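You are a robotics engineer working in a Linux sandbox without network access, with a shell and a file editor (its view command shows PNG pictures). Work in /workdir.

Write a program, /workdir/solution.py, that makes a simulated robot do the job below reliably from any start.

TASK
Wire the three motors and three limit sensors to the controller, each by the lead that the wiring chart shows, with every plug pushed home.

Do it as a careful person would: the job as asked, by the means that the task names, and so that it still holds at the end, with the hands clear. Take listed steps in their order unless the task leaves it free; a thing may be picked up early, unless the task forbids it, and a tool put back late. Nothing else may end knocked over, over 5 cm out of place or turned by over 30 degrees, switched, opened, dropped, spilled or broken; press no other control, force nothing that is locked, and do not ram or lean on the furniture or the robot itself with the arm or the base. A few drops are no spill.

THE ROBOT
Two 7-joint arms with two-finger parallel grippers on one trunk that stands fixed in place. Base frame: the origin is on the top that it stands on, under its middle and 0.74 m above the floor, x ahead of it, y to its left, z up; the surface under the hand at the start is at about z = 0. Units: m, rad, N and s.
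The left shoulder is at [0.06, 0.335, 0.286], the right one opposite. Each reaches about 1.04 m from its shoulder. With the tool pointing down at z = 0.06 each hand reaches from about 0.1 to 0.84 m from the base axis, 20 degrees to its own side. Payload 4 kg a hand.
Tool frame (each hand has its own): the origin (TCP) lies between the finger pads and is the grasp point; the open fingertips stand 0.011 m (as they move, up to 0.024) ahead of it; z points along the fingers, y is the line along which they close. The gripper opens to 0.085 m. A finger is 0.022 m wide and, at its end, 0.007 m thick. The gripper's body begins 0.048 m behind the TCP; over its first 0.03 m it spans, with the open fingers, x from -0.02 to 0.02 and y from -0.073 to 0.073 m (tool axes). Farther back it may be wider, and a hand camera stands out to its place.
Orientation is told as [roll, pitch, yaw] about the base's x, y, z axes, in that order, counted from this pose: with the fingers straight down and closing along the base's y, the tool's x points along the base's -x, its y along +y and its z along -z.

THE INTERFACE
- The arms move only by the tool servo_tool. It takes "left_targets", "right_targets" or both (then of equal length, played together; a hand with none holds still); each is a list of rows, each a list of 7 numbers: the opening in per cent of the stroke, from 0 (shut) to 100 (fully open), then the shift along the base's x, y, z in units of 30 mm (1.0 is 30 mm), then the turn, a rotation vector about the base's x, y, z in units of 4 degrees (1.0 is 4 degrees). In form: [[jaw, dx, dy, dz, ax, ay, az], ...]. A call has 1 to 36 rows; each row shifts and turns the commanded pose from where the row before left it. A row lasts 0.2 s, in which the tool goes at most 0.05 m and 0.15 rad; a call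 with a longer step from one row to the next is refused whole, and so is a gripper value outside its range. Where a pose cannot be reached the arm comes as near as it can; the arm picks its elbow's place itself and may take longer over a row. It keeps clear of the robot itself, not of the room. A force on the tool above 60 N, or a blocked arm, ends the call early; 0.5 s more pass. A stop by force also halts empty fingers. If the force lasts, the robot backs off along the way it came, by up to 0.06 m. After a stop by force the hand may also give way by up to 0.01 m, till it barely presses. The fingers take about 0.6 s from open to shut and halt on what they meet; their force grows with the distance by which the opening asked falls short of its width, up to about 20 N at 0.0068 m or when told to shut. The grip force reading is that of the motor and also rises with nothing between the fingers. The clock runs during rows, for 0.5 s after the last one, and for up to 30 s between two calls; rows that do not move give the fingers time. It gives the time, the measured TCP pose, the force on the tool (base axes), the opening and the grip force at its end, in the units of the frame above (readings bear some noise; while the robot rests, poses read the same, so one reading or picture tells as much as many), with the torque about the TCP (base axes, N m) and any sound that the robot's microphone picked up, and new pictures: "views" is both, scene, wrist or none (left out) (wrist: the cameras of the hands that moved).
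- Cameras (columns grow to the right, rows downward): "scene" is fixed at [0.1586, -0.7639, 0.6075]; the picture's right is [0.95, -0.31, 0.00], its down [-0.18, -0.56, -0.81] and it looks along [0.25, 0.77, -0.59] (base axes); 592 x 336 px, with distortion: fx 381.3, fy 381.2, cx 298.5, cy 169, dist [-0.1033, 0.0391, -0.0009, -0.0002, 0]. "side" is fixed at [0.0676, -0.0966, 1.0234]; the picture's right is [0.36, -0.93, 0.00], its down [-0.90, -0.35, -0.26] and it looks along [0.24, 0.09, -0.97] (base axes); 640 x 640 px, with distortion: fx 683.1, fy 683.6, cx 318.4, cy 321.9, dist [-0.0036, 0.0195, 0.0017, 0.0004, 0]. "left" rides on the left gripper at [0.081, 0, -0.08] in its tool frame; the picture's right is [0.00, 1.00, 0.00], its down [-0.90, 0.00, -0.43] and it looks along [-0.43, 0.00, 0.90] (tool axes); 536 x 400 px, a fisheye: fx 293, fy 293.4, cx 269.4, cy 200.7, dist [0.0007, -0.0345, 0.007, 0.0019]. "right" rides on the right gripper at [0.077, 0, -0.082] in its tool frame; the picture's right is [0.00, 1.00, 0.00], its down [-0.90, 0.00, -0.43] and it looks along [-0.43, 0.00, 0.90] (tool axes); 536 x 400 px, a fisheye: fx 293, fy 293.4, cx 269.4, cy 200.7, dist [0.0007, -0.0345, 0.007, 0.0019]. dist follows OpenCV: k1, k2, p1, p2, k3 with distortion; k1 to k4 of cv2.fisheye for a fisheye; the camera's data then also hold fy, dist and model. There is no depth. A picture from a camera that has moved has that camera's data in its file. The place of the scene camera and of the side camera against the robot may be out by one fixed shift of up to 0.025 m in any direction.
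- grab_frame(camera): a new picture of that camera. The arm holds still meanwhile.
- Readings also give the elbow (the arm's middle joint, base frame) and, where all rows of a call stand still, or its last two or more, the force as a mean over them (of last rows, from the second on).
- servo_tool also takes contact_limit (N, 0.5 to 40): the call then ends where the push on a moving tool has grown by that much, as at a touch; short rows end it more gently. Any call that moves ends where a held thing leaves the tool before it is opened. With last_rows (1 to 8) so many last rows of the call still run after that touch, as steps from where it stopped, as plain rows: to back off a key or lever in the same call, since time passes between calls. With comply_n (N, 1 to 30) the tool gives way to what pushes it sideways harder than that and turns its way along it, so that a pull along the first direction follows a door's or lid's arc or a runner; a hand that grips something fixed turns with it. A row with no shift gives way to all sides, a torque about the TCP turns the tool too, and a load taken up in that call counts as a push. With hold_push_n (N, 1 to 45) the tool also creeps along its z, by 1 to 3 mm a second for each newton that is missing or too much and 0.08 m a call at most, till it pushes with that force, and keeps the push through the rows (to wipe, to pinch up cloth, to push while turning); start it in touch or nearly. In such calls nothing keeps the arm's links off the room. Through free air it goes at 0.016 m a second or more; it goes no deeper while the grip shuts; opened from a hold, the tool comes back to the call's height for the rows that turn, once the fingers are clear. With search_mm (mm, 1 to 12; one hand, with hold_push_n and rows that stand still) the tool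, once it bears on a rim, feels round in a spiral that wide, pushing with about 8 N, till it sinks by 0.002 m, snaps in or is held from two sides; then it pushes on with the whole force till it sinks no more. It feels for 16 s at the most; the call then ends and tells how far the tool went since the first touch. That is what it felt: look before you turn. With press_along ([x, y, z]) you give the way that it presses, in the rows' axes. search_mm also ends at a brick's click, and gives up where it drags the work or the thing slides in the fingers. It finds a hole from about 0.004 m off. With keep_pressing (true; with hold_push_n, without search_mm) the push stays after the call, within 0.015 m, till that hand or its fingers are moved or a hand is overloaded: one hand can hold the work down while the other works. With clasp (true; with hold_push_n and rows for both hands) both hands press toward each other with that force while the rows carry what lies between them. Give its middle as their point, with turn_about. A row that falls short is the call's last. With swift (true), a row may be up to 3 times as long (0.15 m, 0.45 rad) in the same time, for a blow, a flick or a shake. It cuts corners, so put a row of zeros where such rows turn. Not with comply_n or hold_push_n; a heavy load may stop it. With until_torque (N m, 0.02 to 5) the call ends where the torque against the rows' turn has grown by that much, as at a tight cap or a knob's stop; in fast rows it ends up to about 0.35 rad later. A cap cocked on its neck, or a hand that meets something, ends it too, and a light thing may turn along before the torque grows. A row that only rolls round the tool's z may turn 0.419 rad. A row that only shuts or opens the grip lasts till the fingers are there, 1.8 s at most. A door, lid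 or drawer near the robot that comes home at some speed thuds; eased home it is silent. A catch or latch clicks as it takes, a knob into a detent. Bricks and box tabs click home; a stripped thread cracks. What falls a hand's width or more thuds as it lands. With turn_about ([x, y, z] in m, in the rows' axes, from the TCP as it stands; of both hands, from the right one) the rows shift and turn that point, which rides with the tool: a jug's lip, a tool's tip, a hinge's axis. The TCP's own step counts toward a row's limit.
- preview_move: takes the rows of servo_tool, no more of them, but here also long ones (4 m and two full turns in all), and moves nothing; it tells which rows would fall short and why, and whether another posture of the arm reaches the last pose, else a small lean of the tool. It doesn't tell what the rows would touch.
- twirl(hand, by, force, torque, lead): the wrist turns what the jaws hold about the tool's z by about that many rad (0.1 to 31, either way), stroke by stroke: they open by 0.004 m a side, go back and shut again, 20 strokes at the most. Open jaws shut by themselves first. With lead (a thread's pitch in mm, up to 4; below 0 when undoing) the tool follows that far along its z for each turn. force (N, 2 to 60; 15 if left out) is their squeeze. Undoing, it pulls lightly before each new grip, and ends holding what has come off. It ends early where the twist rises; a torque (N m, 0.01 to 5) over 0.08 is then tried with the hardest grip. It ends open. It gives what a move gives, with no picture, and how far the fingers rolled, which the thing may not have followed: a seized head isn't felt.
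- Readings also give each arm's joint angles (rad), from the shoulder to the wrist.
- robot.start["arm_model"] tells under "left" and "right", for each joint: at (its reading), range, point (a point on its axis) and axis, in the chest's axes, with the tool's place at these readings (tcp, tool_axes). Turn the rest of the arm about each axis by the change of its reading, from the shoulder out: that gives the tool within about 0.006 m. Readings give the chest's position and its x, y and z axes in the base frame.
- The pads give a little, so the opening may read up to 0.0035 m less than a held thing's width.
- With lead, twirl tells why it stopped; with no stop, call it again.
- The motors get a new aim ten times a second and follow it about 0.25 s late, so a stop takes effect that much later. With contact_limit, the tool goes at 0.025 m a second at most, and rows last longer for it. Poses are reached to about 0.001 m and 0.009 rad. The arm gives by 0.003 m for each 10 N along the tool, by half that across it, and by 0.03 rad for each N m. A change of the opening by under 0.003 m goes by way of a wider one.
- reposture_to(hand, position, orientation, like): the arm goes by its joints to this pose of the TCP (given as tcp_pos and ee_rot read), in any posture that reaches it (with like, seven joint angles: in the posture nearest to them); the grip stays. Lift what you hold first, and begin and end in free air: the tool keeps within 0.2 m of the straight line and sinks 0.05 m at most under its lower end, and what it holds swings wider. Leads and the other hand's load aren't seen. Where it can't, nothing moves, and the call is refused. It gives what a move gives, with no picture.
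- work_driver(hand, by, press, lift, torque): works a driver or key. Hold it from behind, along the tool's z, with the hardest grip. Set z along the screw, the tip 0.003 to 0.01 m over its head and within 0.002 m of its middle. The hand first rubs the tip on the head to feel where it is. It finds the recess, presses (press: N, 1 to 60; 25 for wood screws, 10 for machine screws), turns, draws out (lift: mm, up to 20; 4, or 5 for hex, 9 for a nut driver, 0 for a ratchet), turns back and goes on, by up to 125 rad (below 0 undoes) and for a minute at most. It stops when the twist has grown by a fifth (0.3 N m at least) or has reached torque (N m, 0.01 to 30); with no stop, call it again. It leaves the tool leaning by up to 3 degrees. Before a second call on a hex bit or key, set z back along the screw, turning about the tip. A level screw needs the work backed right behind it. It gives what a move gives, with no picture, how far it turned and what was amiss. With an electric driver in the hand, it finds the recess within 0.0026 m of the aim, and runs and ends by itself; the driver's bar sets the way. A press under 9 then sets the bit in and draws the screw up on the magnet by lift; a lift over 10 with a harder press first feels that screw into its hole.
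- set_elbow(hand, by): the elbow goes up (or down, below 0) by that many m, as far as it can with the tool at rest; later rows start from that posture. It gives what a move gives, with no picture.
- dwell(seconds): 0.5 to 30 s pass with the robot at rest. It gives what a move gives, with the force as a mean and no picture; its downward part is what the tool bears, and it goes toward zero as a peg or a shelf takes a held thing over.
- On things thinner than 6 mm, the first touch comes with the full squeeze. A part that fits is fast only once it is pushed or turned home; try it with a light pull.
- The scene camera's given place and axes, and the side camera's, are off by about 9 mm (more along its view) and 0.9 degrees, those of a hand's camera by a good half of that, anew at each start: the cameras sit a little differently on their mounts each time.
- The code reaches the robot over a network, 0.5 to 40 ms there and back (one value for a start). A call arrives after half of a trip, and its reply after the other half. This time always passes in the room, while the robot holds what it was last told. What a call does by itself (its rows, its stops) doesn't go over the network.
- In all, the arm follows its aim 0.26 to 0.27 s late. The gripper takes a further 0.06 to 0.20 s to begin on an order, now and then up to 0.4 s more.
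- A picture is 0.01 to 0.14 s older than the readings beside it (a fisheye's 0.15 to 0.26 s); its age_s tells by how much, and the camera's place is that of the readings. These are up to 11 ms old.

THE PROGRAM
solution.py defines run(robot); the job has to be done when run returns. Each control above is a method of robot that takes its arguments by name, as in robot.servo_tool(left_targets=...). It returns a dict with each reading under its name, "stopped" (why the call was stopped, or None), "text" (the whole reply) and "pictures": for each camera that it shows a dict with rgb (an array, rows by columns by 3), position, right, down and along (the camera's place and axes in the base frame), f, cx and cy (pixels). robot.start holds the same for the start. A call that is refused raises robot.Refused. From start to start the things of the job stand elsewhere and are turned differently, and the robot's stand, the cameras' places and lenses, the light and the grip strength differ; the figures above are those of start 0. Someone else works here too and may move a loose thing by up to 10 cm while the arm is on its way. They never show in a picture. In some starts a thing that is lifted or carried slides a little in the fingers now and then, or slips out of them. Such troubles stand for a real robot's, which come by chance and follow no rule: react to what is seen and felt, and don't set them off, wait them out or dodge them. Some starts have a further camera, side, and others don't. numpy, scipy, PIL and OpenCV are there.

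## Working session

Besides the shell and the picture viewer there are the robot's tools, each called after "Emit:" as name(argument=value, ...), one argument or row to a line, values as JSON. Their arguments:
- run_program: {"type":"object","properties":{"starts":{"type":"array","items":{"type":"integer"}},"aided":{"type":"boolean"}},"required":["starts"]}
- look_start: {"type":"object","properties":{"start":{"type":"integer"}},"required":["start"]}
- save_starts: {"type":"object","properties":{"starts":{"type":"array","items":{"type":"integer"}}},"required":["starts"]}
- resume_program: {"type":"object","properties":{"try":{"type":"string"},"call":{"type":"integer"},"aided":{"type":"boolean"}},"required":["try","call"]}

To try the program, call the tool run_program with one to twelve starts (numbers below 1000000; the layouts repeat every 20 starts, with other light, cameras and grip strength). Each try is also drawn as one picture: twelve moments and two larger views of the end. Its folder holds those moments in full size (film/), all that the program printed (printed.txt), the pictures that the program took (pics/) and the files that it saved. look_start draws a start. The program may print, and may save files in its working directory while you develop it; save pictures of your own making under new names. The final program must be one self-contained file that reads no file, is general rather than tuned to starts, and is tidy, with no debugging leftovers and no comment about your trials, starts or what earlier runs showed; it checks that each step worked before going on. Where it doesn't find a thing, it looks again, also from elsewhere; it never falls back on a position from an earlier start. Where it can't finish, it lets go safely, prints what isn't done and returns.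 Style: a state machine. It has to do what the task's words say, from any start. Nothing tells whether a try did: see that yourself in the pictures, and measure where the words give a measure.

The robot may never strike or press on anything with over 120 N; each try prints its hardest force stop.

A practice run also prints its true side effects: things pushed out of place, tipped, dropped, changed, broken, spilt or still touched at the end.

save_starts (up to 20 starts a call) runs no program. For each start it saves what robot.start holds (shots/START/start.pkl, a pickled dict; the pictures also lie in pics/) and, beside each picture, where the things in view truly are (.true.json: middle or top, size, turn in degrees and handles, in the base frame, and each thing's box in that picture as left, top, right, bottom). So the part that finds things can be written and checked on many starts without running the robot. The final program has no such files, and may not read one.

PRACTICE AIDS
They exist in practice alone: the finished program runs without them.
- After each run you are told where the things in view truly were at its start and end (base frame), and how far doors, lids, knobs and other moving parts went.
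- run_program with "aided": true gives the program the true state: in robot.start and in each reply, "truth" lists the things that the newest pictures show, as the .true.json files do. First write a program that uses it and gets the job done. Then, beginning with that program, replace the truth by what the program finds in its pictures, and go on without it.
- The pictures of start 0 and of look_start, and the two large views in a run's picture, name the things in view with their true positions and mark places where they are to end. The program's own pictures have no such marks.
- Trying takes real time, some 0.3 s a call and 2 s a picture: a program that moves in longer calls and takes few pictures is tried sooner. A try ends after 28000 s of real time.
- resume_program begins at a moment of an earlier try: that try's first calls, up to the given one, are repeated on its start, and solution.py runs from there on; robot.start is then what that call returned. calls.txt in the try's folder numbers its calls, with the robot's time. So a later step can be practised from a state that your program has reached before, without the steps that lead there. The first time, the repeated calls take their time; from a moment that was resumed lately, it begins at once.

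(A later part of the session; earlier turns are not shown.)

```bash
cd /workdir && cat src/60_hand.py src/70_plan.py
```

```text
# ---------------------------------------------------------------- moving a hand

class Hitch(Exception):
    """A step did not go as planned."""


class Hand:
    """One arm with its gripper and camera. Both hands share the newest readings."""

    def __init__(self, robot, name, readings):
        self.robot, self.name, self.readings = robot, name, readings
        chest = Pose(readings["chest position"], np.array(readings["chest axes"]).T)
        self.arm = Arm(robot.start["arm_model"][name], chest)
        self.opening = min(self.width, STROKE)
        self.mount = Pose(np.zeros(3), np.eye(3))     # corrects the camera's stated pose
        self.row = None                               # the sockets' pose, as this camera has it
        self.parked = self.q                          # its posture while the other hand works
        self.other = self.room = None

    @property
    def pose(self):
        roll, pitch, yaw = self.readings[self.name + "_ee_rot"]
        return Pose(self.readings[self.name + "_tcp_pos"], attitude(yaw, pitch, roll) @ TOOL_DOWN)

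    @property
    def q(self):
        return np.array(self.readings[self.name + "_joint angles"])

    @property
    def width(self):
        return self.readings[self.name + "_gripper_width"]

    def view(self):
        """The picture that came with the last move."""
        picture = self.readings["pictures"][self.name]
        return View(picture, View.stated_pose(picture) @ self.mount)

    def glide(self, *goals, opening=None, rest=0, step=0.04, **options):
        """Goes in straight lines through the goals and rests for some rows. Tells why it was stopped."""
        if opening is not None:
            self.opening = opening
        jaw, poses = 100 * self.opening / STROKE, [self.pose] + steps(self.pose, goals, step)
        rows = [[jaw, *(b.p - a.p) / 0.03, *rotvec(b.R @ a.R.T) / (4 * DEG)] for a, b in zip(poses, poses[1:])]
        rows = np.array(rows + [[jaw, 0, 0, 0, 0, 0, 0]] * rest, float).tolist()
        for first in range(0, len(rows), 36):
            self.readings.update(self.robot.servo_tool(**{self.name + "_targets": rows[first:first + 36]}, **options))
            if self.readings["stopped"]:
                break
        return self.readings["stopped"]

    def move(self, *goals, **options):
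        """A glide through free air, which has to arrive."""
        stopped = self.glide(*goals, **options)
        if stopped or norm(self.pose.p - goals[-1].p) > 0.012 or norm(rotvec(self.pose.R @ goals[-1].R.T)) > 0.06:
            raise Hitch(f"the {self.name} hand fell short ({stopped})")

    def settle(self, goal, tolerance):
        for _ in range(3):
            if norm(goal.p - self.pose.p) < tolerance:
                break
            self.move(Pose(self.pose.p + 0.85 * (goal.p - self.pose.p), goal.R), rest=1)

    def look(self, *goals, **options):
        stopped = self.glide(*goals, rest=4, views="wrist", **options)
        if stopped:
            raise Hitch(f"the {self.name} hand was stopped ({stopped})")
        return self.view()

    def gaps(self, q, opening):
        """The room left round the arm and round the fingers, in these postures."""
        centres, radii, tcp, R = self.arm.balls(q)
        others, other_radii, other_tcp, _ = self.other.arm.balls(self.other.parked)
        columns = [self.other.arm.shoulder * [1, 1, f] for f in (0.3, 0.65, 1.0)]
        others, other_radii = np.vstack([others, other_tcp, *columns]), np.r_[other_radii, 0.08, 0.06, 0.06, 0.07]
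        to_other = norm(np.concatenate([centres, tcp[..., None, :]], -2)[..., None, :] - others) - other_radii
        to_other = (to_other.min(-1) - np.r_[radii, 0.07]).min(-1) - 0.02
        to_column = (norm(centres[..., 6:, :2] - self.arm.shoulder[:2]) - radii[6:] - 0.06
                     + np.maximum(centres[..., 6:, 2] - self.arm.shoulder[2], 0)).min(-1)
        to_room = (np.minimum(self.room.distance(centres), centres[..., 2] - 0.02) - radii).min(-1)
        return np.minimum.reduce([to_other, to_column, to_room]), self.room.hand_gap(tcp, R, opening)

    def strain(self, q, poses, opening):
        """A cost for serving the poses from each of the postures q; infinite where it cannot be done."""
        track = np.concatenate([q[None], self.arm.follow(q, steps(poses[0], poses))])
        slack = self.arm.slack(track).min(0)
        fit = (slack > 0) & (abs(np.diff(track, axis=0)).max((0, 2)) < 0.4)
        cost = np.full(len(q), np.inf)
        if fit.any():
            gap = self.gaps(track[::2, fit], opening)[0].min(0)
            cost[fit] = np.where(gap > 0, 0.6 / (slack[fit] + 0.1) + 0.1 / (abs(gap) + 0.02), np.inf)
        return cost

    def ways(self, poses, opening):
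        """Postures at the first pose from which the servo gets through all the poses: (cost, posture), best first."""
        if not all(self.arm.reaches(pose) for pose in poses):
            return []
        q = self.arm.postures(poses[0])
        if len(q) == 0:
            return []
        cost = self.strain(q, poses, opening) + abs(q - self.q).max(-1) / JOINT_SPEED
        return [(cost[i], q[i]) for i in np.argsort(cost) if np.isfinite(cost[i])]

    def passable(self, track):
        """Which of these tracks of postures (steps, n, 7) keep clear, as far as their ends do."""
        tcp = self.arm.chain(track)[2]
        clear = tcp[..., 2].min(0) > np.minimum(tcp[0, :, 2], tcp[-1, :, 2]).clip(max=0.12) - 0.012
        for gap in self.gaps(track, STROKE / 2):
            ends = np.minimum(np.minimum(gap[0], gap[-1]), 0.02)
            clear &= (gap.min(0) > ends - 0.004)
        return clear & (self.arm.slack(track[1:]).min(0) > -0.05)

    def swings(self, start, goal):
        """Which of these straight ways in joint space the robot may take."""
        shares = np.linspace(0, 1, 13)[:, None, None]
        track = start + shares * (goal - start)
        tcp = self.arm.chain(track)[2]
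        clear = ((norm(tcp - tcp[0] - shares * (tcp[-1] - tcp[0])).max(0) < 0.16)
                 & (tcp[..., 2].min(0) > np.minimum(tcp[0, :, 2], tcp[-1, :, 2]) - 0.035))
        if clear.any():
            clear[clear] = self.passable(track[:, clear])
        return clear

    def route(self, goal):
        """Postures by which the arm gets to a posture; None where no way is found."""
        start, random = self.q[None], np.random.default_rng(0)
        if self.swings(start, goal[None])[0]:
            return [goal]
        for spread in (0.15, 0.3, 0.5, 0.8):
            via = (start + goal) / 2 + spread * random.normal(size=(500, 7))
            via = via[self.arm.slack(via) > 0]
            via = via[(np.minimum(*self.gaps(via, STROKE)) > 0.02) & (self.arm.chain(via)[2][:, 2] > 0.12)]
            via = via[np.argsort(abs(via - start).max(-1) + abs(via - goal).max(-1))[:150]]
            via = via[self.swings(start, via)]
            via = via[self.swings(via, goal[None])]
            if len(via):
                return [via[0], goal]
        return None

    def go_to(self, poses, opening):
        """Travels to the first pose, in a posture from which the servo gets through the others.

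        Tells whether there was a way; if not, the arm has not moved.
        """
        ways = self.ways(poses, opening)
        if not ways:
            return False
        for goals in ([poses[0]], [Pose(np.r_[p.p[:2], max(p.p[2], 0.17)], p.R) for p in (self.pose, poses[0])] + poses[:1]):
            track = np.concatenate([self.q[None, None], self.arm.follow(self.q[None], steps(self.pose, goals))])
            if (abs(np.diff(track, axis=0)).max() < 0.4 and self.passable(track)[0]
                    and self.strain(track[-1], poses, opening)[0] < ways[0][0]):
                self.move(*goals, opening=opening)
                return True
        for _, goal in ways[:6]:
            route = self.route(goal)
            if route:
                if self.opening > STROKE / 2 > opening:
                    self.glide(opening=opening, rest=1)
                for posture in route:
                    self.reposture(posture)
                self.move(poses[0], opening=opening)
                return True
        return False

    def reposture(self, q):
        _, _, tcp, R = self.arm.chain(q)
        angles = Rotation.from_matrix(R @ TOOL_DOWN).as_euler("xyz")
        try:
            self.readings.update(self.robot.reposture_to(hand=self.name, position=tcp.tolist(),
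                                                         orientation=angles.tolist(), like=q.tolist()))
        except self.robot.Refused as refusal:
            raise Hitch(f"the {self.name} arm refused a posture ({refusal})") from refusal
        if self.readings["stopped"]:
            raise Hitch(f"the {self.name} arm was stopped ({self.readings['stopped']})")

    def park(self):
        """Goes up and out of the other hand's way."""
        side = min(0.9 * self.arm.shoulder[1], self.room.edge - 0.2)
        places = [(0.3, 0.58, 25), (0.42, 0.55, 12), (0.42, 0.46, 12)]
        if side < 0.8 * self.arm.shoulder[1] and side > 0:      # too near to the wall to lean back
            del places[0]
        if not any(self.go_to([hand_pose([x, side, z], yaw * DEG, tilt * DEG)], self.opening)
                   for (x, z, tilt), yaw in product(places, (0, 40, -40))):
            raise Hitch(f"the {self.name} arm finds no way to its rest")
        self.parked = self.q
# ---------------------------------------------------------------- grasps

Grasp = namedtuple("Grasp", "cost pose opening")
FAR_HOVER, NEAR_HOVER = 0.075, 0.025     # back along the tool from a grasp
CARRY_HEIGHT = 0.06


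def backed(pose, distance):
    return pose.shifted(-distance * pose.R[:, 2])


def lowest_point(pose, opening):
    return pose.apply(hand_outline(opening))[:, 2].min()


def laid(plug):
    """The plug's pose with its sides upright, and flat on the table unless it is clearly propped up."""
    p, pitch = plug.pose.p, -np.arcsin(plug.pose.R[2, 0])
    if p[2] < plug.kind.height / 2 + 0.003 and abs(pitch) < 4 * DEG:
        p, pitch = [p[0], p[1], plug.kind.height / 2], 0.0
    return Pose(p, attitude(plug.pose.yaw, pitch))


class Surroundings:
    """What lies on and beside a plug, on a level grid in the plug's own axes."""

    def __init__(self, sight, plug):
        self.kind, pose = plug.kind, laid(plug)
        local = grid([-0.05, -0.05, 0], 0.002 * EX, 0.002 * EY, 51, 51)
        self.x, self.y, self.side = local[..., 0], abs(local[..., 1]), np.sign(local[..., 1])
        ground = Pose([*pose.p[:2], 0.004], turn(2, pose.yaw)).apply(local)
        foreign = sight.clutter(ground, [colour for colour in COLOURS if colour != plug.colour])
        foreign = cv2.morphologyEx(foreign, cv2.MORPH_OPEN, np.ones((2, 1)))
        self.cables = np.where(self.y > plug.kind.width / 2 + 0.008, sight.clutter(ground), foreign)
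        self.cables *= pose.p[2] < SOCKET_HEIGHT - 0.006        # a plug in a socket is above them all
        self.plugs = cv2.morphologyEx(self.cables, cv2.MORPH_OPEN, cv2.getStructuringElement(cv2.MORPH_ELLIPSE, (7, 7)))
        on_top = (abs(self.x) < BODY_LENGTH / 2 - 0.002) & (self.y < plug.kind.width / 2 - 0.002)
        top = pose.apply(local + plug.kind.height / 2 * EZ)
        tinted = np.max([sight.level(colour, top) for colour in TINTS if colour != plug.colour], axis=0) > 0.3
        self.cover = on_top & (sight.level(plug.colour, top) < 0.3) & (tinted | (sight.level("white", top) > 0.9))

    def under_fingers(self, along, opening):
        """The shares of the fingers' way that are taken by cables (right, left), by other plugs, and by things on the plug."""
        band = abs(self.x - along) < FINGER_WIDTH / 2 + 0.002
        beside = band & (self.y > self.kind.width / 2) & (self.y < opening / 2 + FINGER_THICKNESS + 0.002)
        cables = np.array([self.cables[beside & (self.side == side)].mean() for side in (-1, 1)])
        return cables, self.plugs[beside].mean(), self.cover[band & (self.y < 0.005)].mean()


def grasps(plug, sight, room):
    """Ways to set the fingers round a plug, best first. Near the devices the hand has to lean away."""
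    pose, kind, surroundings, found = laid(plug), plug.kind, Surroundings(sight, plug), []
    for along, spare in product((-0.002, -0.008, 0.003), (0.012, 0.007)):
        opening = kind.width + spare
        cables, plugs, cover = surroundings.under_fingers(along, opening)
        hindrance = 2 * cables.sum() + 40 * plugs + 60 * cover + 150 * abs(along + 0.002) + (spare < 0.01)
        corners = hand_outline(opening)
        floor = np.where(np.where(corners[:, 1] < 0, *cables) > 0.04, 0.0065, 0.0015).clip(pose.p[2] - kind.height / 2)
        for tilt, roll in product((5, 11, 22, 32, -15, -28), (0, -8, 8, -15, 15)):
            hand = pose @ Pose(along * EX, turn(0, roll * DEG) @ turn(1, -tilt * DEG) @ TOOL_DOWN)
            hand = backed(hand, np.max(floor - hand.apply(corners)[:, 2]) / -hand.R[2, 2])
            bite = kind.height / 2 - pose.inverse().apply(hand.apply(FINGERTIP * EZ))[2]
            gap = room.hand_gap(hand.p, hand.R, opening)
            cost = (hindrance + 0.12 * abs(roll) + 0.04 * abs(tilt - 11) + 500 * max(0.009 - bite, 0)
                    + 500 * max(0.004 - gap, 0))
            if gap > 0.0015 and bite > 0.0035 and cost < 10:
                found.append(Grasp(cost, hand, opening))
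    return sorted(found, key=lambda grasp: grasp.cost)


def swing(start, goal, pivot):
    """The turn that takes a plug from one pose to another without curling its cable, which comes from a pivot."""
    before, after = heading(start.p[:2] - pivot), heading(goal.p[:2] - pivot)
    return wrap(goal.yaw - after) + wrap(after - before) - wrap(start.yaw - before)


def carry_path(start, goal, pivot, face):
    """The poses of a plug on its way to above a goal: up, slackening its cable, and clear of the devices."""
    clear = np.array([face - 0.075, np.inf, np.inf])
    lifted = np.minimum(np.r_[start.p[:2] + 0.02 * unit(pivot - start.p[:2]), CARRY_HEIGHT], clear)
    above = np.r_[goal.p[:2], CARRY_HEIGHT]
    arrival = np.minimum(above, clear)
    halfway = Pose((lifted + arrival) / 2, turn(2, swing(start, goal, pivot) / 2) @ start.R)
    return [start.shifted(0.025 * EZ), Pose(lifted, start.R), halfway, Pose(arrival, goal.R), Pose(above, goal.R)]
```

```bash
cd /workdir && cat src/75_bench.py && sed -n 72,92p src/80_job.py && cat dev/rec.py dev/build.sh dev/ins.py dev/t21.py
```

```text
# ---------------------------------------------------------------- choosing the next move

# A move takes a plug to a goal: a socket's seat, or a place on the table. Its cable comes from the pivot.
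Move = namedtuple("Move", "cost plug goal socket pivot")
# A stroke rakes a cable aside with the shut fingers, from behind a spot on it along that pose's y.
Stroke = namedtuple("Stroke", "cost colour spot length")
Plan = namedtuple("Plan", "cost hand move grasp poses")


class Bench:
    """What is known of the leads, and which move comes next.

    A wired lead hangs in a loop in front of its sockets. A loose lead caught under such a loop
    would tear it out when it is wired in turn, so the loop's ground is cleared first.
    """
    MOST_SHIFTS, MOST_FAILURES = 7, 10          # for one lead
    TETHER = 0.31                               # from where a plugged lead meets the table to its free plug

    def __init__(self, room, chart):
        self.room, self.chart = room, chart
        self.kinds = {colour: self.sockets(colour)[0].kind for colour in chart}
        self.leads, self.sight, self.grasps, self.stuck = {}, None, {}, []      # from the last survey
        self.target = None                                                      # the colour in work
        self.shifts, self.failures, self.troubles = Counter(), Counter(), []
        self.places = grid([room.face - 0.33, room.middle - 0.34], 0.015 * EX[:2], 0.02 * EY[:2], 17, 38).reshape(-1, 2)

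    def sockets(self, colour):
        return [socket for socket in SOCKETS if self.chart[socket.line] == colour]

    def open_sockets(self, colour):
        return [socket for socket in self.sockets(colour) if socket not in self.room.filled]

    def seats(self, colour):
        return [seat(self.room.row, socket) for socket in self.sockets(colour) if socket in self.room.filled]

    def wanted(self):
        return [colour for colour in self.chart if self.open_sockets(colour) and self.failures[colour] < self.MOST_FAILURES]

    def update(self, table):
        self.leads = table.leads(self.kinds, {colour: self.seats(colour) for colour in self.chart})
        self.sight = table.overview
        plugs = [plug for lead in self.leads.values() for plug in lead.plugs if plug]
        self.grasps = {plug: grasps(plug, self.sight, self.room) for plug in plugs
                       if self.count_at(self.troubles, plug.colour, plug.pose.p[:2]) < 1.5}
        self.stuck = [plug for plug in plugs if not self.grasps.get(plug)]

    def missing(self):
        """The leads to be wired of which no loose plug is seen."""
        return [colour for colour in self.wanted() if colour not in self.leads or not any(self.leads[colour].plugs)]

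    def may_snag(self, colour):
        return colour in self.leads and any(self.seats(other) for other in self.leads[colour].covers)

    def note_trouble(self, plug, times):
        self.failures[plug.colour] += 1
        self.troubles += [plug] * times

    def note_impasse(self):
        """Gives all plugs a new chance, which counts against their leads."""
        self.failures.update(3 * self.wanted())
        self.shifts, self.troubles = Counter(), []

    @staticmethod
    def count_at(plugs, colour, places):
        return sum(ramp(norm(places - plug.pose.p[:2]), 0.04, 0.015) for plug in plugs if plug.colour == colour)

    # ---- costs, for many places at once

    def intrusion(self, colour, points):
        """How far points lie within the ground that a lead will cover once it is wired."""
        ys = [self.room.middle + socket.offset for socket in self.sockets(colour)]
        radius = np.ptp(ys) / 2
        centre = self.room.face - BODY_LENGTH - BOOT_LENGTH - (CABLE_LENGTH - np.pi * radius) / 2
        return radius + 0.008 - np.hypot((centre - points[..., 0]).clip(0), points[..., 1] - np.mean(ys))

    def awkwardness(self, colour, places):
        """The cost of a plug lying at each of the places, to be taken later."""
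        room, (x, y) = self.room, places.T
        others = [lead for lead in self.leads.values() if lead.colour != colour]
        cables = np.vstack([np.zeros((0, 2))] + [lead.line for lead in others])
        plugs = [plug.pose.p[:2] for lead in others for plug in lead.plugs if plug]
        beyond = np.max([room.middle - 0.34 - y, y - room.edge + 0.08, max(room.face - 0.32, 0.14) - x], axis=0)
        return (200 * beyond.clip(0) + 10 * ramp(room.face - x, 0.06, 0.02)
                + 2 * ramp(nearest(places, cables), 0.03, 0.012) + 3 * ramp(nearest(places, plugs), 0.05, 0.025)
                + 3 * ramp(nearest(places, room.columns), 0.22, 0.12)
                + 4 * self.count_at(self.troubles + self.stuck, colour, places))

    def entanglement(self, colours, lines):
        """The cost of each of the lines (points, n, 2) meeting the leads of these colours."""
        return sum((7 if self.open_sockets(colour) else 12) * ramp(nearest(lines, self.leads[colour].line).min(0), 0.03, 0.012)
                   for colour in colours)

    def crossings(self, colours, start, goals):
        """The cost of the ways from a start to each goal passing the leads of these colours."""
        return self.entanglement(colours, start + np.linspace(0, 1, 24)[:, None, None] * (goals - start))

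    def disorder(self, lead, lines):
        """The cost of a lead lying along each of the lines (points, n, 2)."""
        anchored = bool(self.seats(lead.colour))
        cost = sum(self.awkwardness(lead.colour, ends) for ends in (lines[0], lines[-1])[anchored:])
        for other in [other for other in self.leads.values() if other is not lead]:
            wired, plugs = not self.open_sockets(other.colour), [plug.pose.p[:2] for plug in other.plugs if plug]
            is_target, is_cover = other.colour == self.target, other.colour in lead.covers
            matters = (lead.colour == self.target or wired) if is_cover else is_target
            cost += (1 if matters else 0.02 if wired else 0.12) * self.entanglement([other.colour], lines)
            cost += (6 if is_target else 2) * ramp(nearest(lines, plugs).min(0), 0.035, 0.02)
            if not anchored:
                depth = (self.intrusion(other.colour, lines) + 0.035).clip(0)
                weight = 1 if is_target or (wired and is_cover) else 0.05 if wired else 0.15
                cost += weight * (50 * depth.max(0) + 150 * depth.mean(0))
        return cost

    def outcome(self, lead, index, goals):
        """By how much the disorder grows when one point of a lead's line is taken to each of the goals."""
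        cost, lines, shares = 3 * norm(goals - lead.line[index]), [], np.linspace(0, 1, 18)[:, None, None]
        for part, fixed in ((lead.line[index::-1], bool(self.seats(lead.colour))), (lead.line[index:], False)):
            if len(part) > 3:
                part = resampled(part, len(shares))
                start, end, length = part[0], part[-1], arc_lengths(part)[-1]
                span, chord = norm(end - goals), norm(end - start)
                trailing = goals + unit(end - goals) * (span if fixed else span.clip(max=length))[:, None]
                bow = (part[:, None] - start - shares * (end - start)) * ramp(span - chord, 0.15, 0)[:, None]
                lines.append(goals + shares * (trailing - goals) + bow)
                cost += 25 * (chord - 0.1 * fixed - span).clip(0) + 2 * norm(trailing - end)
                cost += np.where(fixed & (span > self.TETHER), np.inf, 0)
            else:
                lines.append(goals[None])
        return (cost + self.disorder(lead, np.vstack([lines[0][::-1], lines[1]]))
                - self.disorder(lead, resampled(lead.line, 24)[:, None]))

    # ---- the moves that a lead offers

    def wirings(self, lead):
        row, sockets = self.room.row, self.open_sockets(lead.colour)
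        for (end, plug), socket in product(enumerate(lead.plugs), sockets):
            if not self.grasps.get(plug):
                continue
            goal, pivot = seat(row, socket), lead.line[end - 1]
            foot = goal.p[:2] - [0.085, 0]
            cost = float(np.sum(self.crossings(lead.covers, plug.pose.p[:2], foot[None])))
            if len(sockets) == 1:
                pivot = np.array([self.room.face, self.seats(lead.colour)[0].p[1]])
            else:
                tail = foot + unit(pivot - foot) * min(norm(pivot - foot), self.TETHER)
                second = seat(row, sockets[sockets[0] is socket])
                later = swing(Pose([*tail, 0], turn(2, heading(tail - foot))), second, np.array([self.room.face, foot[1]]))
                cost += (20 * (self.TETHER - norm(tail - foot)) + self.awkwardness(lead.colour, tail[None])[0]
                         + 6 * max(abs(later) - 140 * DEG, 0) + np.sum(self.crossings(lead.covers, foot, tail[None])))
                if not self.grasps.get(lead.plugs[end - 1]):
                    cost += 12 * ramp(norm(tail - pivot), 0.12, 0.06)
            yield Move(cost + 6 * max(abs(swing(plug.pose, goal, pivot)) - 140 * DEG, 0), plug, goal, socket, pivot)

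    def shiftings(self, lead):
        places = self.places
        for end, plug in enumerate(lead.plugs):
            if not self.grasps.get(plug):
                continue
            start, pivot = plug.pose.p[:2], lead.line[end - 1]
            costs = (self.outcome(lead, -end, places) + self.crossings(lead.covers, start, places)
                     + 2 * abs(wrap(heading(places - pivot) - heading(start - pivot))) ** 2)
            costs[norm(places - start) < 0.04] = np.inf
            for _ in range(6):
                best = costs.argmin()
                goal = Pose([*places[best], lead.kind.height / 2], turn(2, heading(places[best] - pivot)))
                if np.isfinite(costs[best]):
                    yield Move(costs[best] + len(lead.covers), plug, goal, None, pivot)
                costs[norm(places - places[best]) < 0.035] = np.inf

    def strokes(self, lead):
        arcs, others = arc_lengths(lead.line), [colour for colour in self.leads if colour != lead.colour]
        for arc, side, length in product(np.arange(0.05, arcs[-1] - 0.045, 0.03), (-1, 1), (0.06, 0.1)):
            behind, index, ahead = np.searchsorted(arcs, arc + np.array([-0.02, 0, 0.02]))
            spot = Pose([*lead.line[index], 0], turn(2, heading(side * (lead.line[ahead] - lead.line[behind]))))
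            start, goal = spot.apply([-0.012 * EY, length * EY])[:, :2]
            cost = self.outcome(lead, index, goal[None]) + 0.5 * self.crossings(others, start, goal[None])
            if np.isfinite(cost[0]) and goal[0] < self.room.face - 0.04:
                yield Stroke(cost[0] + 4, lead.colour, spot, length)

    def refuges(self, move, held):
        """Poses near by in which a held plug can be laid down, best first."""
        costs = (self.awkwardness(move.plug.colour, self.places) + 20 * norm(self.places - held.p[:2])
                 + 40 * (norm(self.places - move.pivot) - norm(held.p[:2] - move.pivot)).clip(0))
        return [Pose([*self.places[i], move.plug.kind.height / 2], turn(2, held.yaw)) for i in np.argsort(costs)[:30]]

    # ---- what the hands can do of them

    def route(self, move, grasp):
        """The hand's poses from above a plug till it is at its goal; None where the hand would not fit in."""
        hold = laid(move.plug).inverse() @ grasp.pose
        hold = Pose(np.zeros(3), turn(0, -np.arctan2(hold.R[2, 1], hold.R[1, 1]))) @ hold
        last = move.goal @ hold
        if self.room.hand_gap(last.p, last.R, grasp.opening) < 0.003:
            return None
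        path = carry_path(grasp.pose @ hold.inverse(), move.goal.shifted(-0.02 * EX * bool(move.socket)), move.pivot, self.room.face)
        return [backed(grasp.pose, FAR_HOVER), grasp.pose] + [pose @ hold for pose in path if not is_seated(move)] + [last]

    def plan_move(self, move, options, hands):
        """The cheapest of the grasps with which one of the hands can make a move; or None."""
        best = None
        for extra, hand in zip((0.0, 1.5), hands):
            tried = Counter()
            for grasp in options:
                cost, lean = move.cost + 0.5 * (grasp.cost + extra), tuple(grasp.pose.R[:, 2].round(1))
                if len(tried) == 12 or (best and cost > best.cost):
                    break
                poses = not tried[lean] and self.route(move, grasp)
                if poses and all(hand.arm.reaches(pose) for pose in poses):
                    tried[lean] += 1
                    if hand.ways(poses, grasp.opening):
                        best = Plan(cost, hand, move, grasp, poses)
                        break
        return best

    def plan_push(self, socket, gap, hands):
        """Takes hold of a plug that stands out from its socket by a gap."""
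        goal = seat(self.room.row, socket)
        plug = Plug(self.chart[socket.line], socket.kind, goal.shifted(-gap * EX))
        return self.plan_move(Move(0, plug, goal, socket, goal.p[:2] - [0.3, 0]), grasps(plug, self.sight, self.room), hands)

    def plan_stroke(self, stroke, hands):
        """Sets the fingers down behind the cable as far as the devices allow, leaning no more than they call for."""
        for reach, lean, yaw in product((0.012, 0.008, 0.004, 0.0), (0, 15, 30, 38), (0, 180)):
            down = Pose(np.zeros(3), turn(0, -lean * DEG) @ turn(2, yaw * DEG) @ TOOL_DOWN)
            edge = down.apply(FINGERTIP * EZ) + FINGER_THICKNESS * turn(0, -lean * DEG) @ EY
            down = stroke.spot @ down.shifted(-edge - reach * EY)
            if self.room.hand_gap(down.p, down.R, 0) > 0.002:
                end = down.shifted((stroke.length + reach) * stroke.spot.R[:, 1])
                poses = [backed(down, 0.05), down, end, end.shifted(0.05 * EZ)]
                for hand in hands:
                    if self.room.hand_gap(end.p, end.R, 0) > 0.005 and hand.ways(poses, 0):
                        return Plan(stroke.cost + 200 * (0.012 - reach), hand, stroke, None, poses)
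        return None

    def within_reach(self, pose, hands):
        """Whether a plug that lies so could be taken for wiring."""
        return any(hand.ways([hand_pose([*pose.p[:2], 0.028], pose.yaw, tilt * DEG)], 0.02)
                   for tilt, hand in product((11, 30), hands))

    def best_plan(self, moves, hands):
        best = None
        for move in sorted(moves, key=lambda move: move.cost)[:60]:
            if best and move.cost > best.cost - 0.5:
                break
            if isinstance(move, Stroke):
                plan = self.plan_stroke(move, hands)
            else:
                plan = (move.socket or self.within_reach(move.goal, hands)) and self.plan_move(move, self.grasps[move.plug], hands)
            if plan and (best is None or plan.cost < best.cost):
                best = plan
        return best

    def clearing(self, leads, hands, limit):
        """The best way to move one of these leads, at a cost below the limit."""
        return self.best_plan([move for lead in leads if self.shifts[lead.colour] < self.MOST_SHIFTS
                               for move in (*self.shiftings(lead), *self.strokes(lead)) if move.cost < limit], hands)

    def intruders(self, lead):
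        return [other for other in self.leads.values() if other is not lead and self.open_sockets(other.colour)
                and self.intrusion(lead.colour, other.line).max() > 0]

    def next_plan(self, hands):
        """Works on the lead that is readiest: clears its ground, frees its plugs, and wires it."""
        def unreadiness(lead):
            return (3 * len(self.intruders(lead)) + 2 * len(lead.covers) + 2 * self.failures[lead.colour]
                    + 0.5 * min([16] + [move.cost for move in self.wirings(lead)])
                    - 20 * len(self.seats(lead.colour)) - 3 * (lead.colour == self.target))
        for lead in sorted((self.leads[colour] for colour in self.wanted() if colour in self.leads), key=unreadiness):
            self.target = lead.colour
            plan = self.clearing(self.intruders(lead), hands, -1)
            dbg("target", lead.colour, round(unreadiness(lead), 1), [other.colour for other in self.intruders(lead)], plan and round(plan.cost, 1))  #DEV
            if plan is None:
                plan = self.best_plan(self.wirings(lead), hands)
                if plan is None or plan.cost > 6.5:
                    self.stuck += [plug for plug in lead.plugs if plug and not plan]
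                    covers = [self.leads[colour] for colour in lead.covers if self.open_sockets(colour)]
                    plan = self.clearing([lead, *covers], hands, -1 if plan else 20) or plan
            if plan:
                return plan
        return None


def is_seated(move):
    """Whether the move's plug already sits in its socket."""
    return move.socket is not None and norm(move.plug.pose.p - move.goal.p) < 0.015
    def fail(self, reason, times=1):
        """Notes where the plug in work gave trouble, and ends the step."""
        self.bench.note_trouble(self.plug, times)
        raise Hitch(f"{self.plug.colour} plug: {reason}")

    def hover(self, distance):
        grasp = self.plan.grasp
        if not self.use(self.plan.hand).go_to([backed(grasp.pose, distance)] + self.plan.poses[1:], grasp.opening):
            self.fail("the arm finds no way to it")

    def measure_grip(self, spread, doubt):
        """Finds the plug between the fingers. Tells whether it is still there."""
        sight, kind = Sight(self.hand.look(), self.room), self.plug.kind
        if self.hand.width < 0.008:
            return False
        pose, score = fit_plug([sight], self.plug.colour, kind, self.hand.pose @ self.grip,
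                               [spread, 0.0006, spread, 0, 30 * spread, 0.01], [doubt, 0.001, doubt, 1, 50 * doubt, 0.02])
        grip = self.hand.pose.inverse() @ pose
        dbg("grip", round(score, 2), self.hand.width, "change", six(self.grip.inverse() @ grip), "is", six(Pose(-FINGERTIP * EZ, TOOL_DOWN).inverse() @ grip), sights=[sight], plug=self.plug._replace(pose=pose))  #DEV
        if score > 0.35:
            self.grip = grip


import pickle as _pk, time as _tm, traceback as _tb, builtins as _bi
_run = run
_REC = None
def six(P):
    return '(' + ' '.join(f'{v:.1f}' for v in P.p * 1000) + ' | ' + ' '.join(f'{v:.1f}' for v in Rotation.from_matrix(P.R).as_euler('xyz', degrees=True)) + ')'
def _draw(img, view, pose, kind, k=1, col=(255, 0, 255), off=(0, 0)):
    pts, n, w, b = plug_outline(kind, (view.pose.p - pose.p) @ pose.R)
    for u in view.project(pose.apply(pts)):
        cv2.circle(img, tuple(((u - off + 0.5) * k * 16 - 8).astype(int)), 16, col, -1, cv2.LINE_AA, 4)
def dbg(*a, sights=None, plug=None, survey=None, leads=(), plan=None):
    r = _REC
    if r is None: return
    np.set_printoptions(precision=4, suppress=True, linewidth=250, legacy='1.25')
    _bi.print(f'[{r.n} {r.t:.0f}s]', *[round(float(x), 4) if isinstance(x, (float, np.floating)) else x for x in a], file=r.log, flush=True)
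    if sights:
        v = sights[-1].view; c = v.project(plug.pose.p).round().astype(int); h = 70
        im = cv2.resize(cv2.getRectSubPix(v.rgb, (2 * h + 1, 2 * h + 1), (float(np.clip(c[0], 0, 535)), float(np.clip(c[1], 0, 399)))), None, fx=2, fy=2, interpolation=cv2.INTER_CUBIC)
        _draw(im, v, plug.pose, plug.kind, 2, off=c - h)
        cv2.putText(im, f'{r.n} {a[0]} {a[1]}', (3, 14), 0, 0.5, (255, 255, 0), 1, cv2.LINE_AA)
        r.k += 1; cv2.imwrite(f'd_{r.n:04d}_{r.k:03d}_{a[0]}.jpg', im[..., ::-1])
    global _IM, _U
    if survey:
        room = survey.room; P = grid([room.face + 0.03, room.middle + 0.46, 0.007], -0.001 * EY, -0.001 * EX, 920, 420)
        _IM = im = survey.view.sample(P)
        _U = u = lambda q: np.stack([(room.middle + 0.46 - q[..., 1]) * 1000, (room.face + 0.03 - q[..., 0]) * 1000], -1).round().astype(np.int32)
        for i, l in enumerate(leads):
            cv2.polylines(im, [u(l.line)], False, (0, 0, 0), 1, cv2.LINE_AA)
            for p in l.plugs:
                if p: cv2.arrowedLine(im, tuple(u(p.pose.p)), tuple(u(p.pose.apply([0.04, 0, 0]))), (255, 0, 255), 1, cv2.LINE_AA)
            if l.covers: cv2.putText(im, l.colour[0] + '<' + ''.join(c[0] for c in l.covers), (90 + i * 110, 410), 0, 0.8, (255, 255, 255), 2, cv2.LINE_AA)
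        cv2.putText(im, f'{r.n}', (3, 410), 0, 0.9, (255, 255, 0), 2, cv2.LINE_AA)
        r.sn = r.n; cv2.imwrite(f's_{r.n:04d}.jpg', im[..., ::-1])
    if plan:
        m = plan.move
        a, b = (m.spot.p, m.spot.apply(m.length * EY)) if isinstance(m, Stroke) else (m.plug.pose.p, m.goal.p)
        cv2.arrowedLine(_IM, tuple(_U(a)), tuple(_U(b)), (255, 128, 0) if isinstance(m, Stroke) else (0, 255, 255), 2, cv2.LINE_AA, 0, 0.08)
        cv2.putText(_IM, f'{plan.hand.name[0]} {plan.cost:.1f}', (780, 410), 0, 0.9, (0, 255, 255), 2, cv2.LINE_AA)
        cv2.imwrite(f's_{r.sn:04d}.jpg', _IM[..., ::-1])
        _bi.print('      ', 'rake ' + m.colour if isinstance(m, Stroke) else f'{m.plug.colour} to {m.socket.name if m.socket else "table"} move {m.cost:.1f} grasp {plan.grasp.cost:.1f}', file=r.log, flush=True)
class _Rec:
    def __init__(s, robot):
        s.r = robot; s.start = robot.start; s.Refused = robot.Refused; s.f = open('rec.pkl', 'wb'); s.n = 0; s.t = 0; s.k = 0
        s.log = open('log.txt', 'w')
        _pk.dump(('start', {}, dict(robot.start)), s.f)
    def __getattr__(s, name):
        def call(**k):
            s.n += 1
            try: r = getattr(s.r, name)(**k)
            except s.Refused as e:
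                _pk.dump((name, k, str(e)), s.f); s.f.flush(); dbg('REFUSED', name, e); raise
            s.t = r.get('t', s.t)
            heard = [l for l in r.get('text', '').split('\n') if 'heard' in l]
            if heard or r.get('stopped'): dbg('   ', name, heard, (r.get('stopped') or '')[:90])
            _pk.dump((name, k, dict(r)), s.f); s.f.flush()
            return r
        return call
def run(robot):
    global print, _REC
    _REC = rec = _Rec(robot); t0 = _tm.time()
    def print(*a):
        dbg('PRINT', *a)
        if not str(a[0]).endswith('plug in') and 'chart shows' not in str(a[0]): _bi.print(f'[{rec.n}]', *[str(x)[:1500 if 'Trace' in str(x) else 110] for x in a])
    try: _run(rec)
    except Exception: print(_tb.format_exc())
    print(f'sim {rec.t:.0f} real {_tm.time() - t0:.0f} cpu {_tm.process_time():.0f}')
#!/bin/bash
# usage: build.sh (dev build) | build.sh final
cd /workdir
python3 - "$@" <<'P'
import sys,glob
final='final' in sys.argv
parts=[open(f).read().strip('\n') for f in sorted(glob.glob('src/*.py'))+[a for a in sys.argv[1:] if a!='final']+([] if final else ['dev/rec.py'])]
text='\n\n\n'.join(parts)+'\n'
if final: text=''.join(l for l in text.splitlines(True) if not l.rstrip().endswith('#DEV'))
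open('solution.py','w').write(text)
P
python3 -m py_compile solution.py && wc -l solution.py
import sys,glob,re
for d in sorted(glob.glob(f'/workdir/runs/{int(sys.argv[1]):03d}_*')):
    L=open(d+'/log.txt').read().split('\n'); mv=g=h=''
    for i,l in enumerate(L):
        if ' move ' in l and l.startswith('   '): mv=l.strip().split(' move')[0]
        if '] plan ' in l: h=l.split()[3][0]
        if '] grip' in l: g=l.split(' is ')[1]
        if '] pressed' in l and (len(sys.argv)>2 or 'False' in l):
            nxt=[x for x in L[i+1:i+14] if 'snap' in x or '] seat' in x][:2]
            print(d.split('_')[1],l.split()[0],h,mv.ljust(20),g,' '.join(l.split()[3:14]),'|',' '.join('SNAP' if 'snap' in x else x[x.index('('):].split()[0] for x in nxt))
from lib import *
import lib,re
ims=[]; CH=['green','red','blue','purple','yellow','white']
for st in (7,8,13):
    d=f'/workdir/runs/008_start{st}'; R=record(d); log=open(d+'/log.txt').read()
    cal={m[0]:[np.array(x.replace('|','').split(),float) for x in m[1:]] for m in re.findall(r'calibrated (\w+) \((.*?)\) \((.*?)\)',log)}
    P=lambda v:Pose(v[:3]/1000,Rotation.from_euler('xyz',v[3:],degrees=True).as_matrix())
    row=P(list(cal.values())[-1][0]); ns=sorted(int(f[-8:-4]) for f in glob.glob(d+'/s_*.jpg'))
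    for n in ns:
        h,pic=list(R[n][2]['pictures'].items())[0]
        if pic['position'][2]<0.38: continue
        room=Room(row.p[0],row.p[1],row.p[1]+.46,COLS); room.filled={s for s in SOCKETS for m in re.findall(r'\[(\d+) \d+s\] PRINT '+s.name+': .* plug in',log) if int(m)<=n}
        sight=Sight(View(pic,View.stated_pose(pic)@P(cal[h][1])),room); B=Bench(room,CH); T=Table(sight); T.add(sight,{c:KIND[c] for c in B.wanted()}); B.update(T)
        v=[sight.view.sample(seat(room.row,s).apply(grid([-0.012,-0.003,0.007],0.003*EX,0.002*EY,6,4)),sight.strength(CH[s.line])).mean() for s in SOCKETS]
        print(st,n,' '.join(f'{x:5.2f}'+'* '[s not in room.filled] for x,s in zip(v,SOCKETS)),B.missing())
        if n in ns[2::2]: ims.append(ortho(sight,list(B.leads.values()),f'{n}')[0])
mont(ims[:18],3)
```

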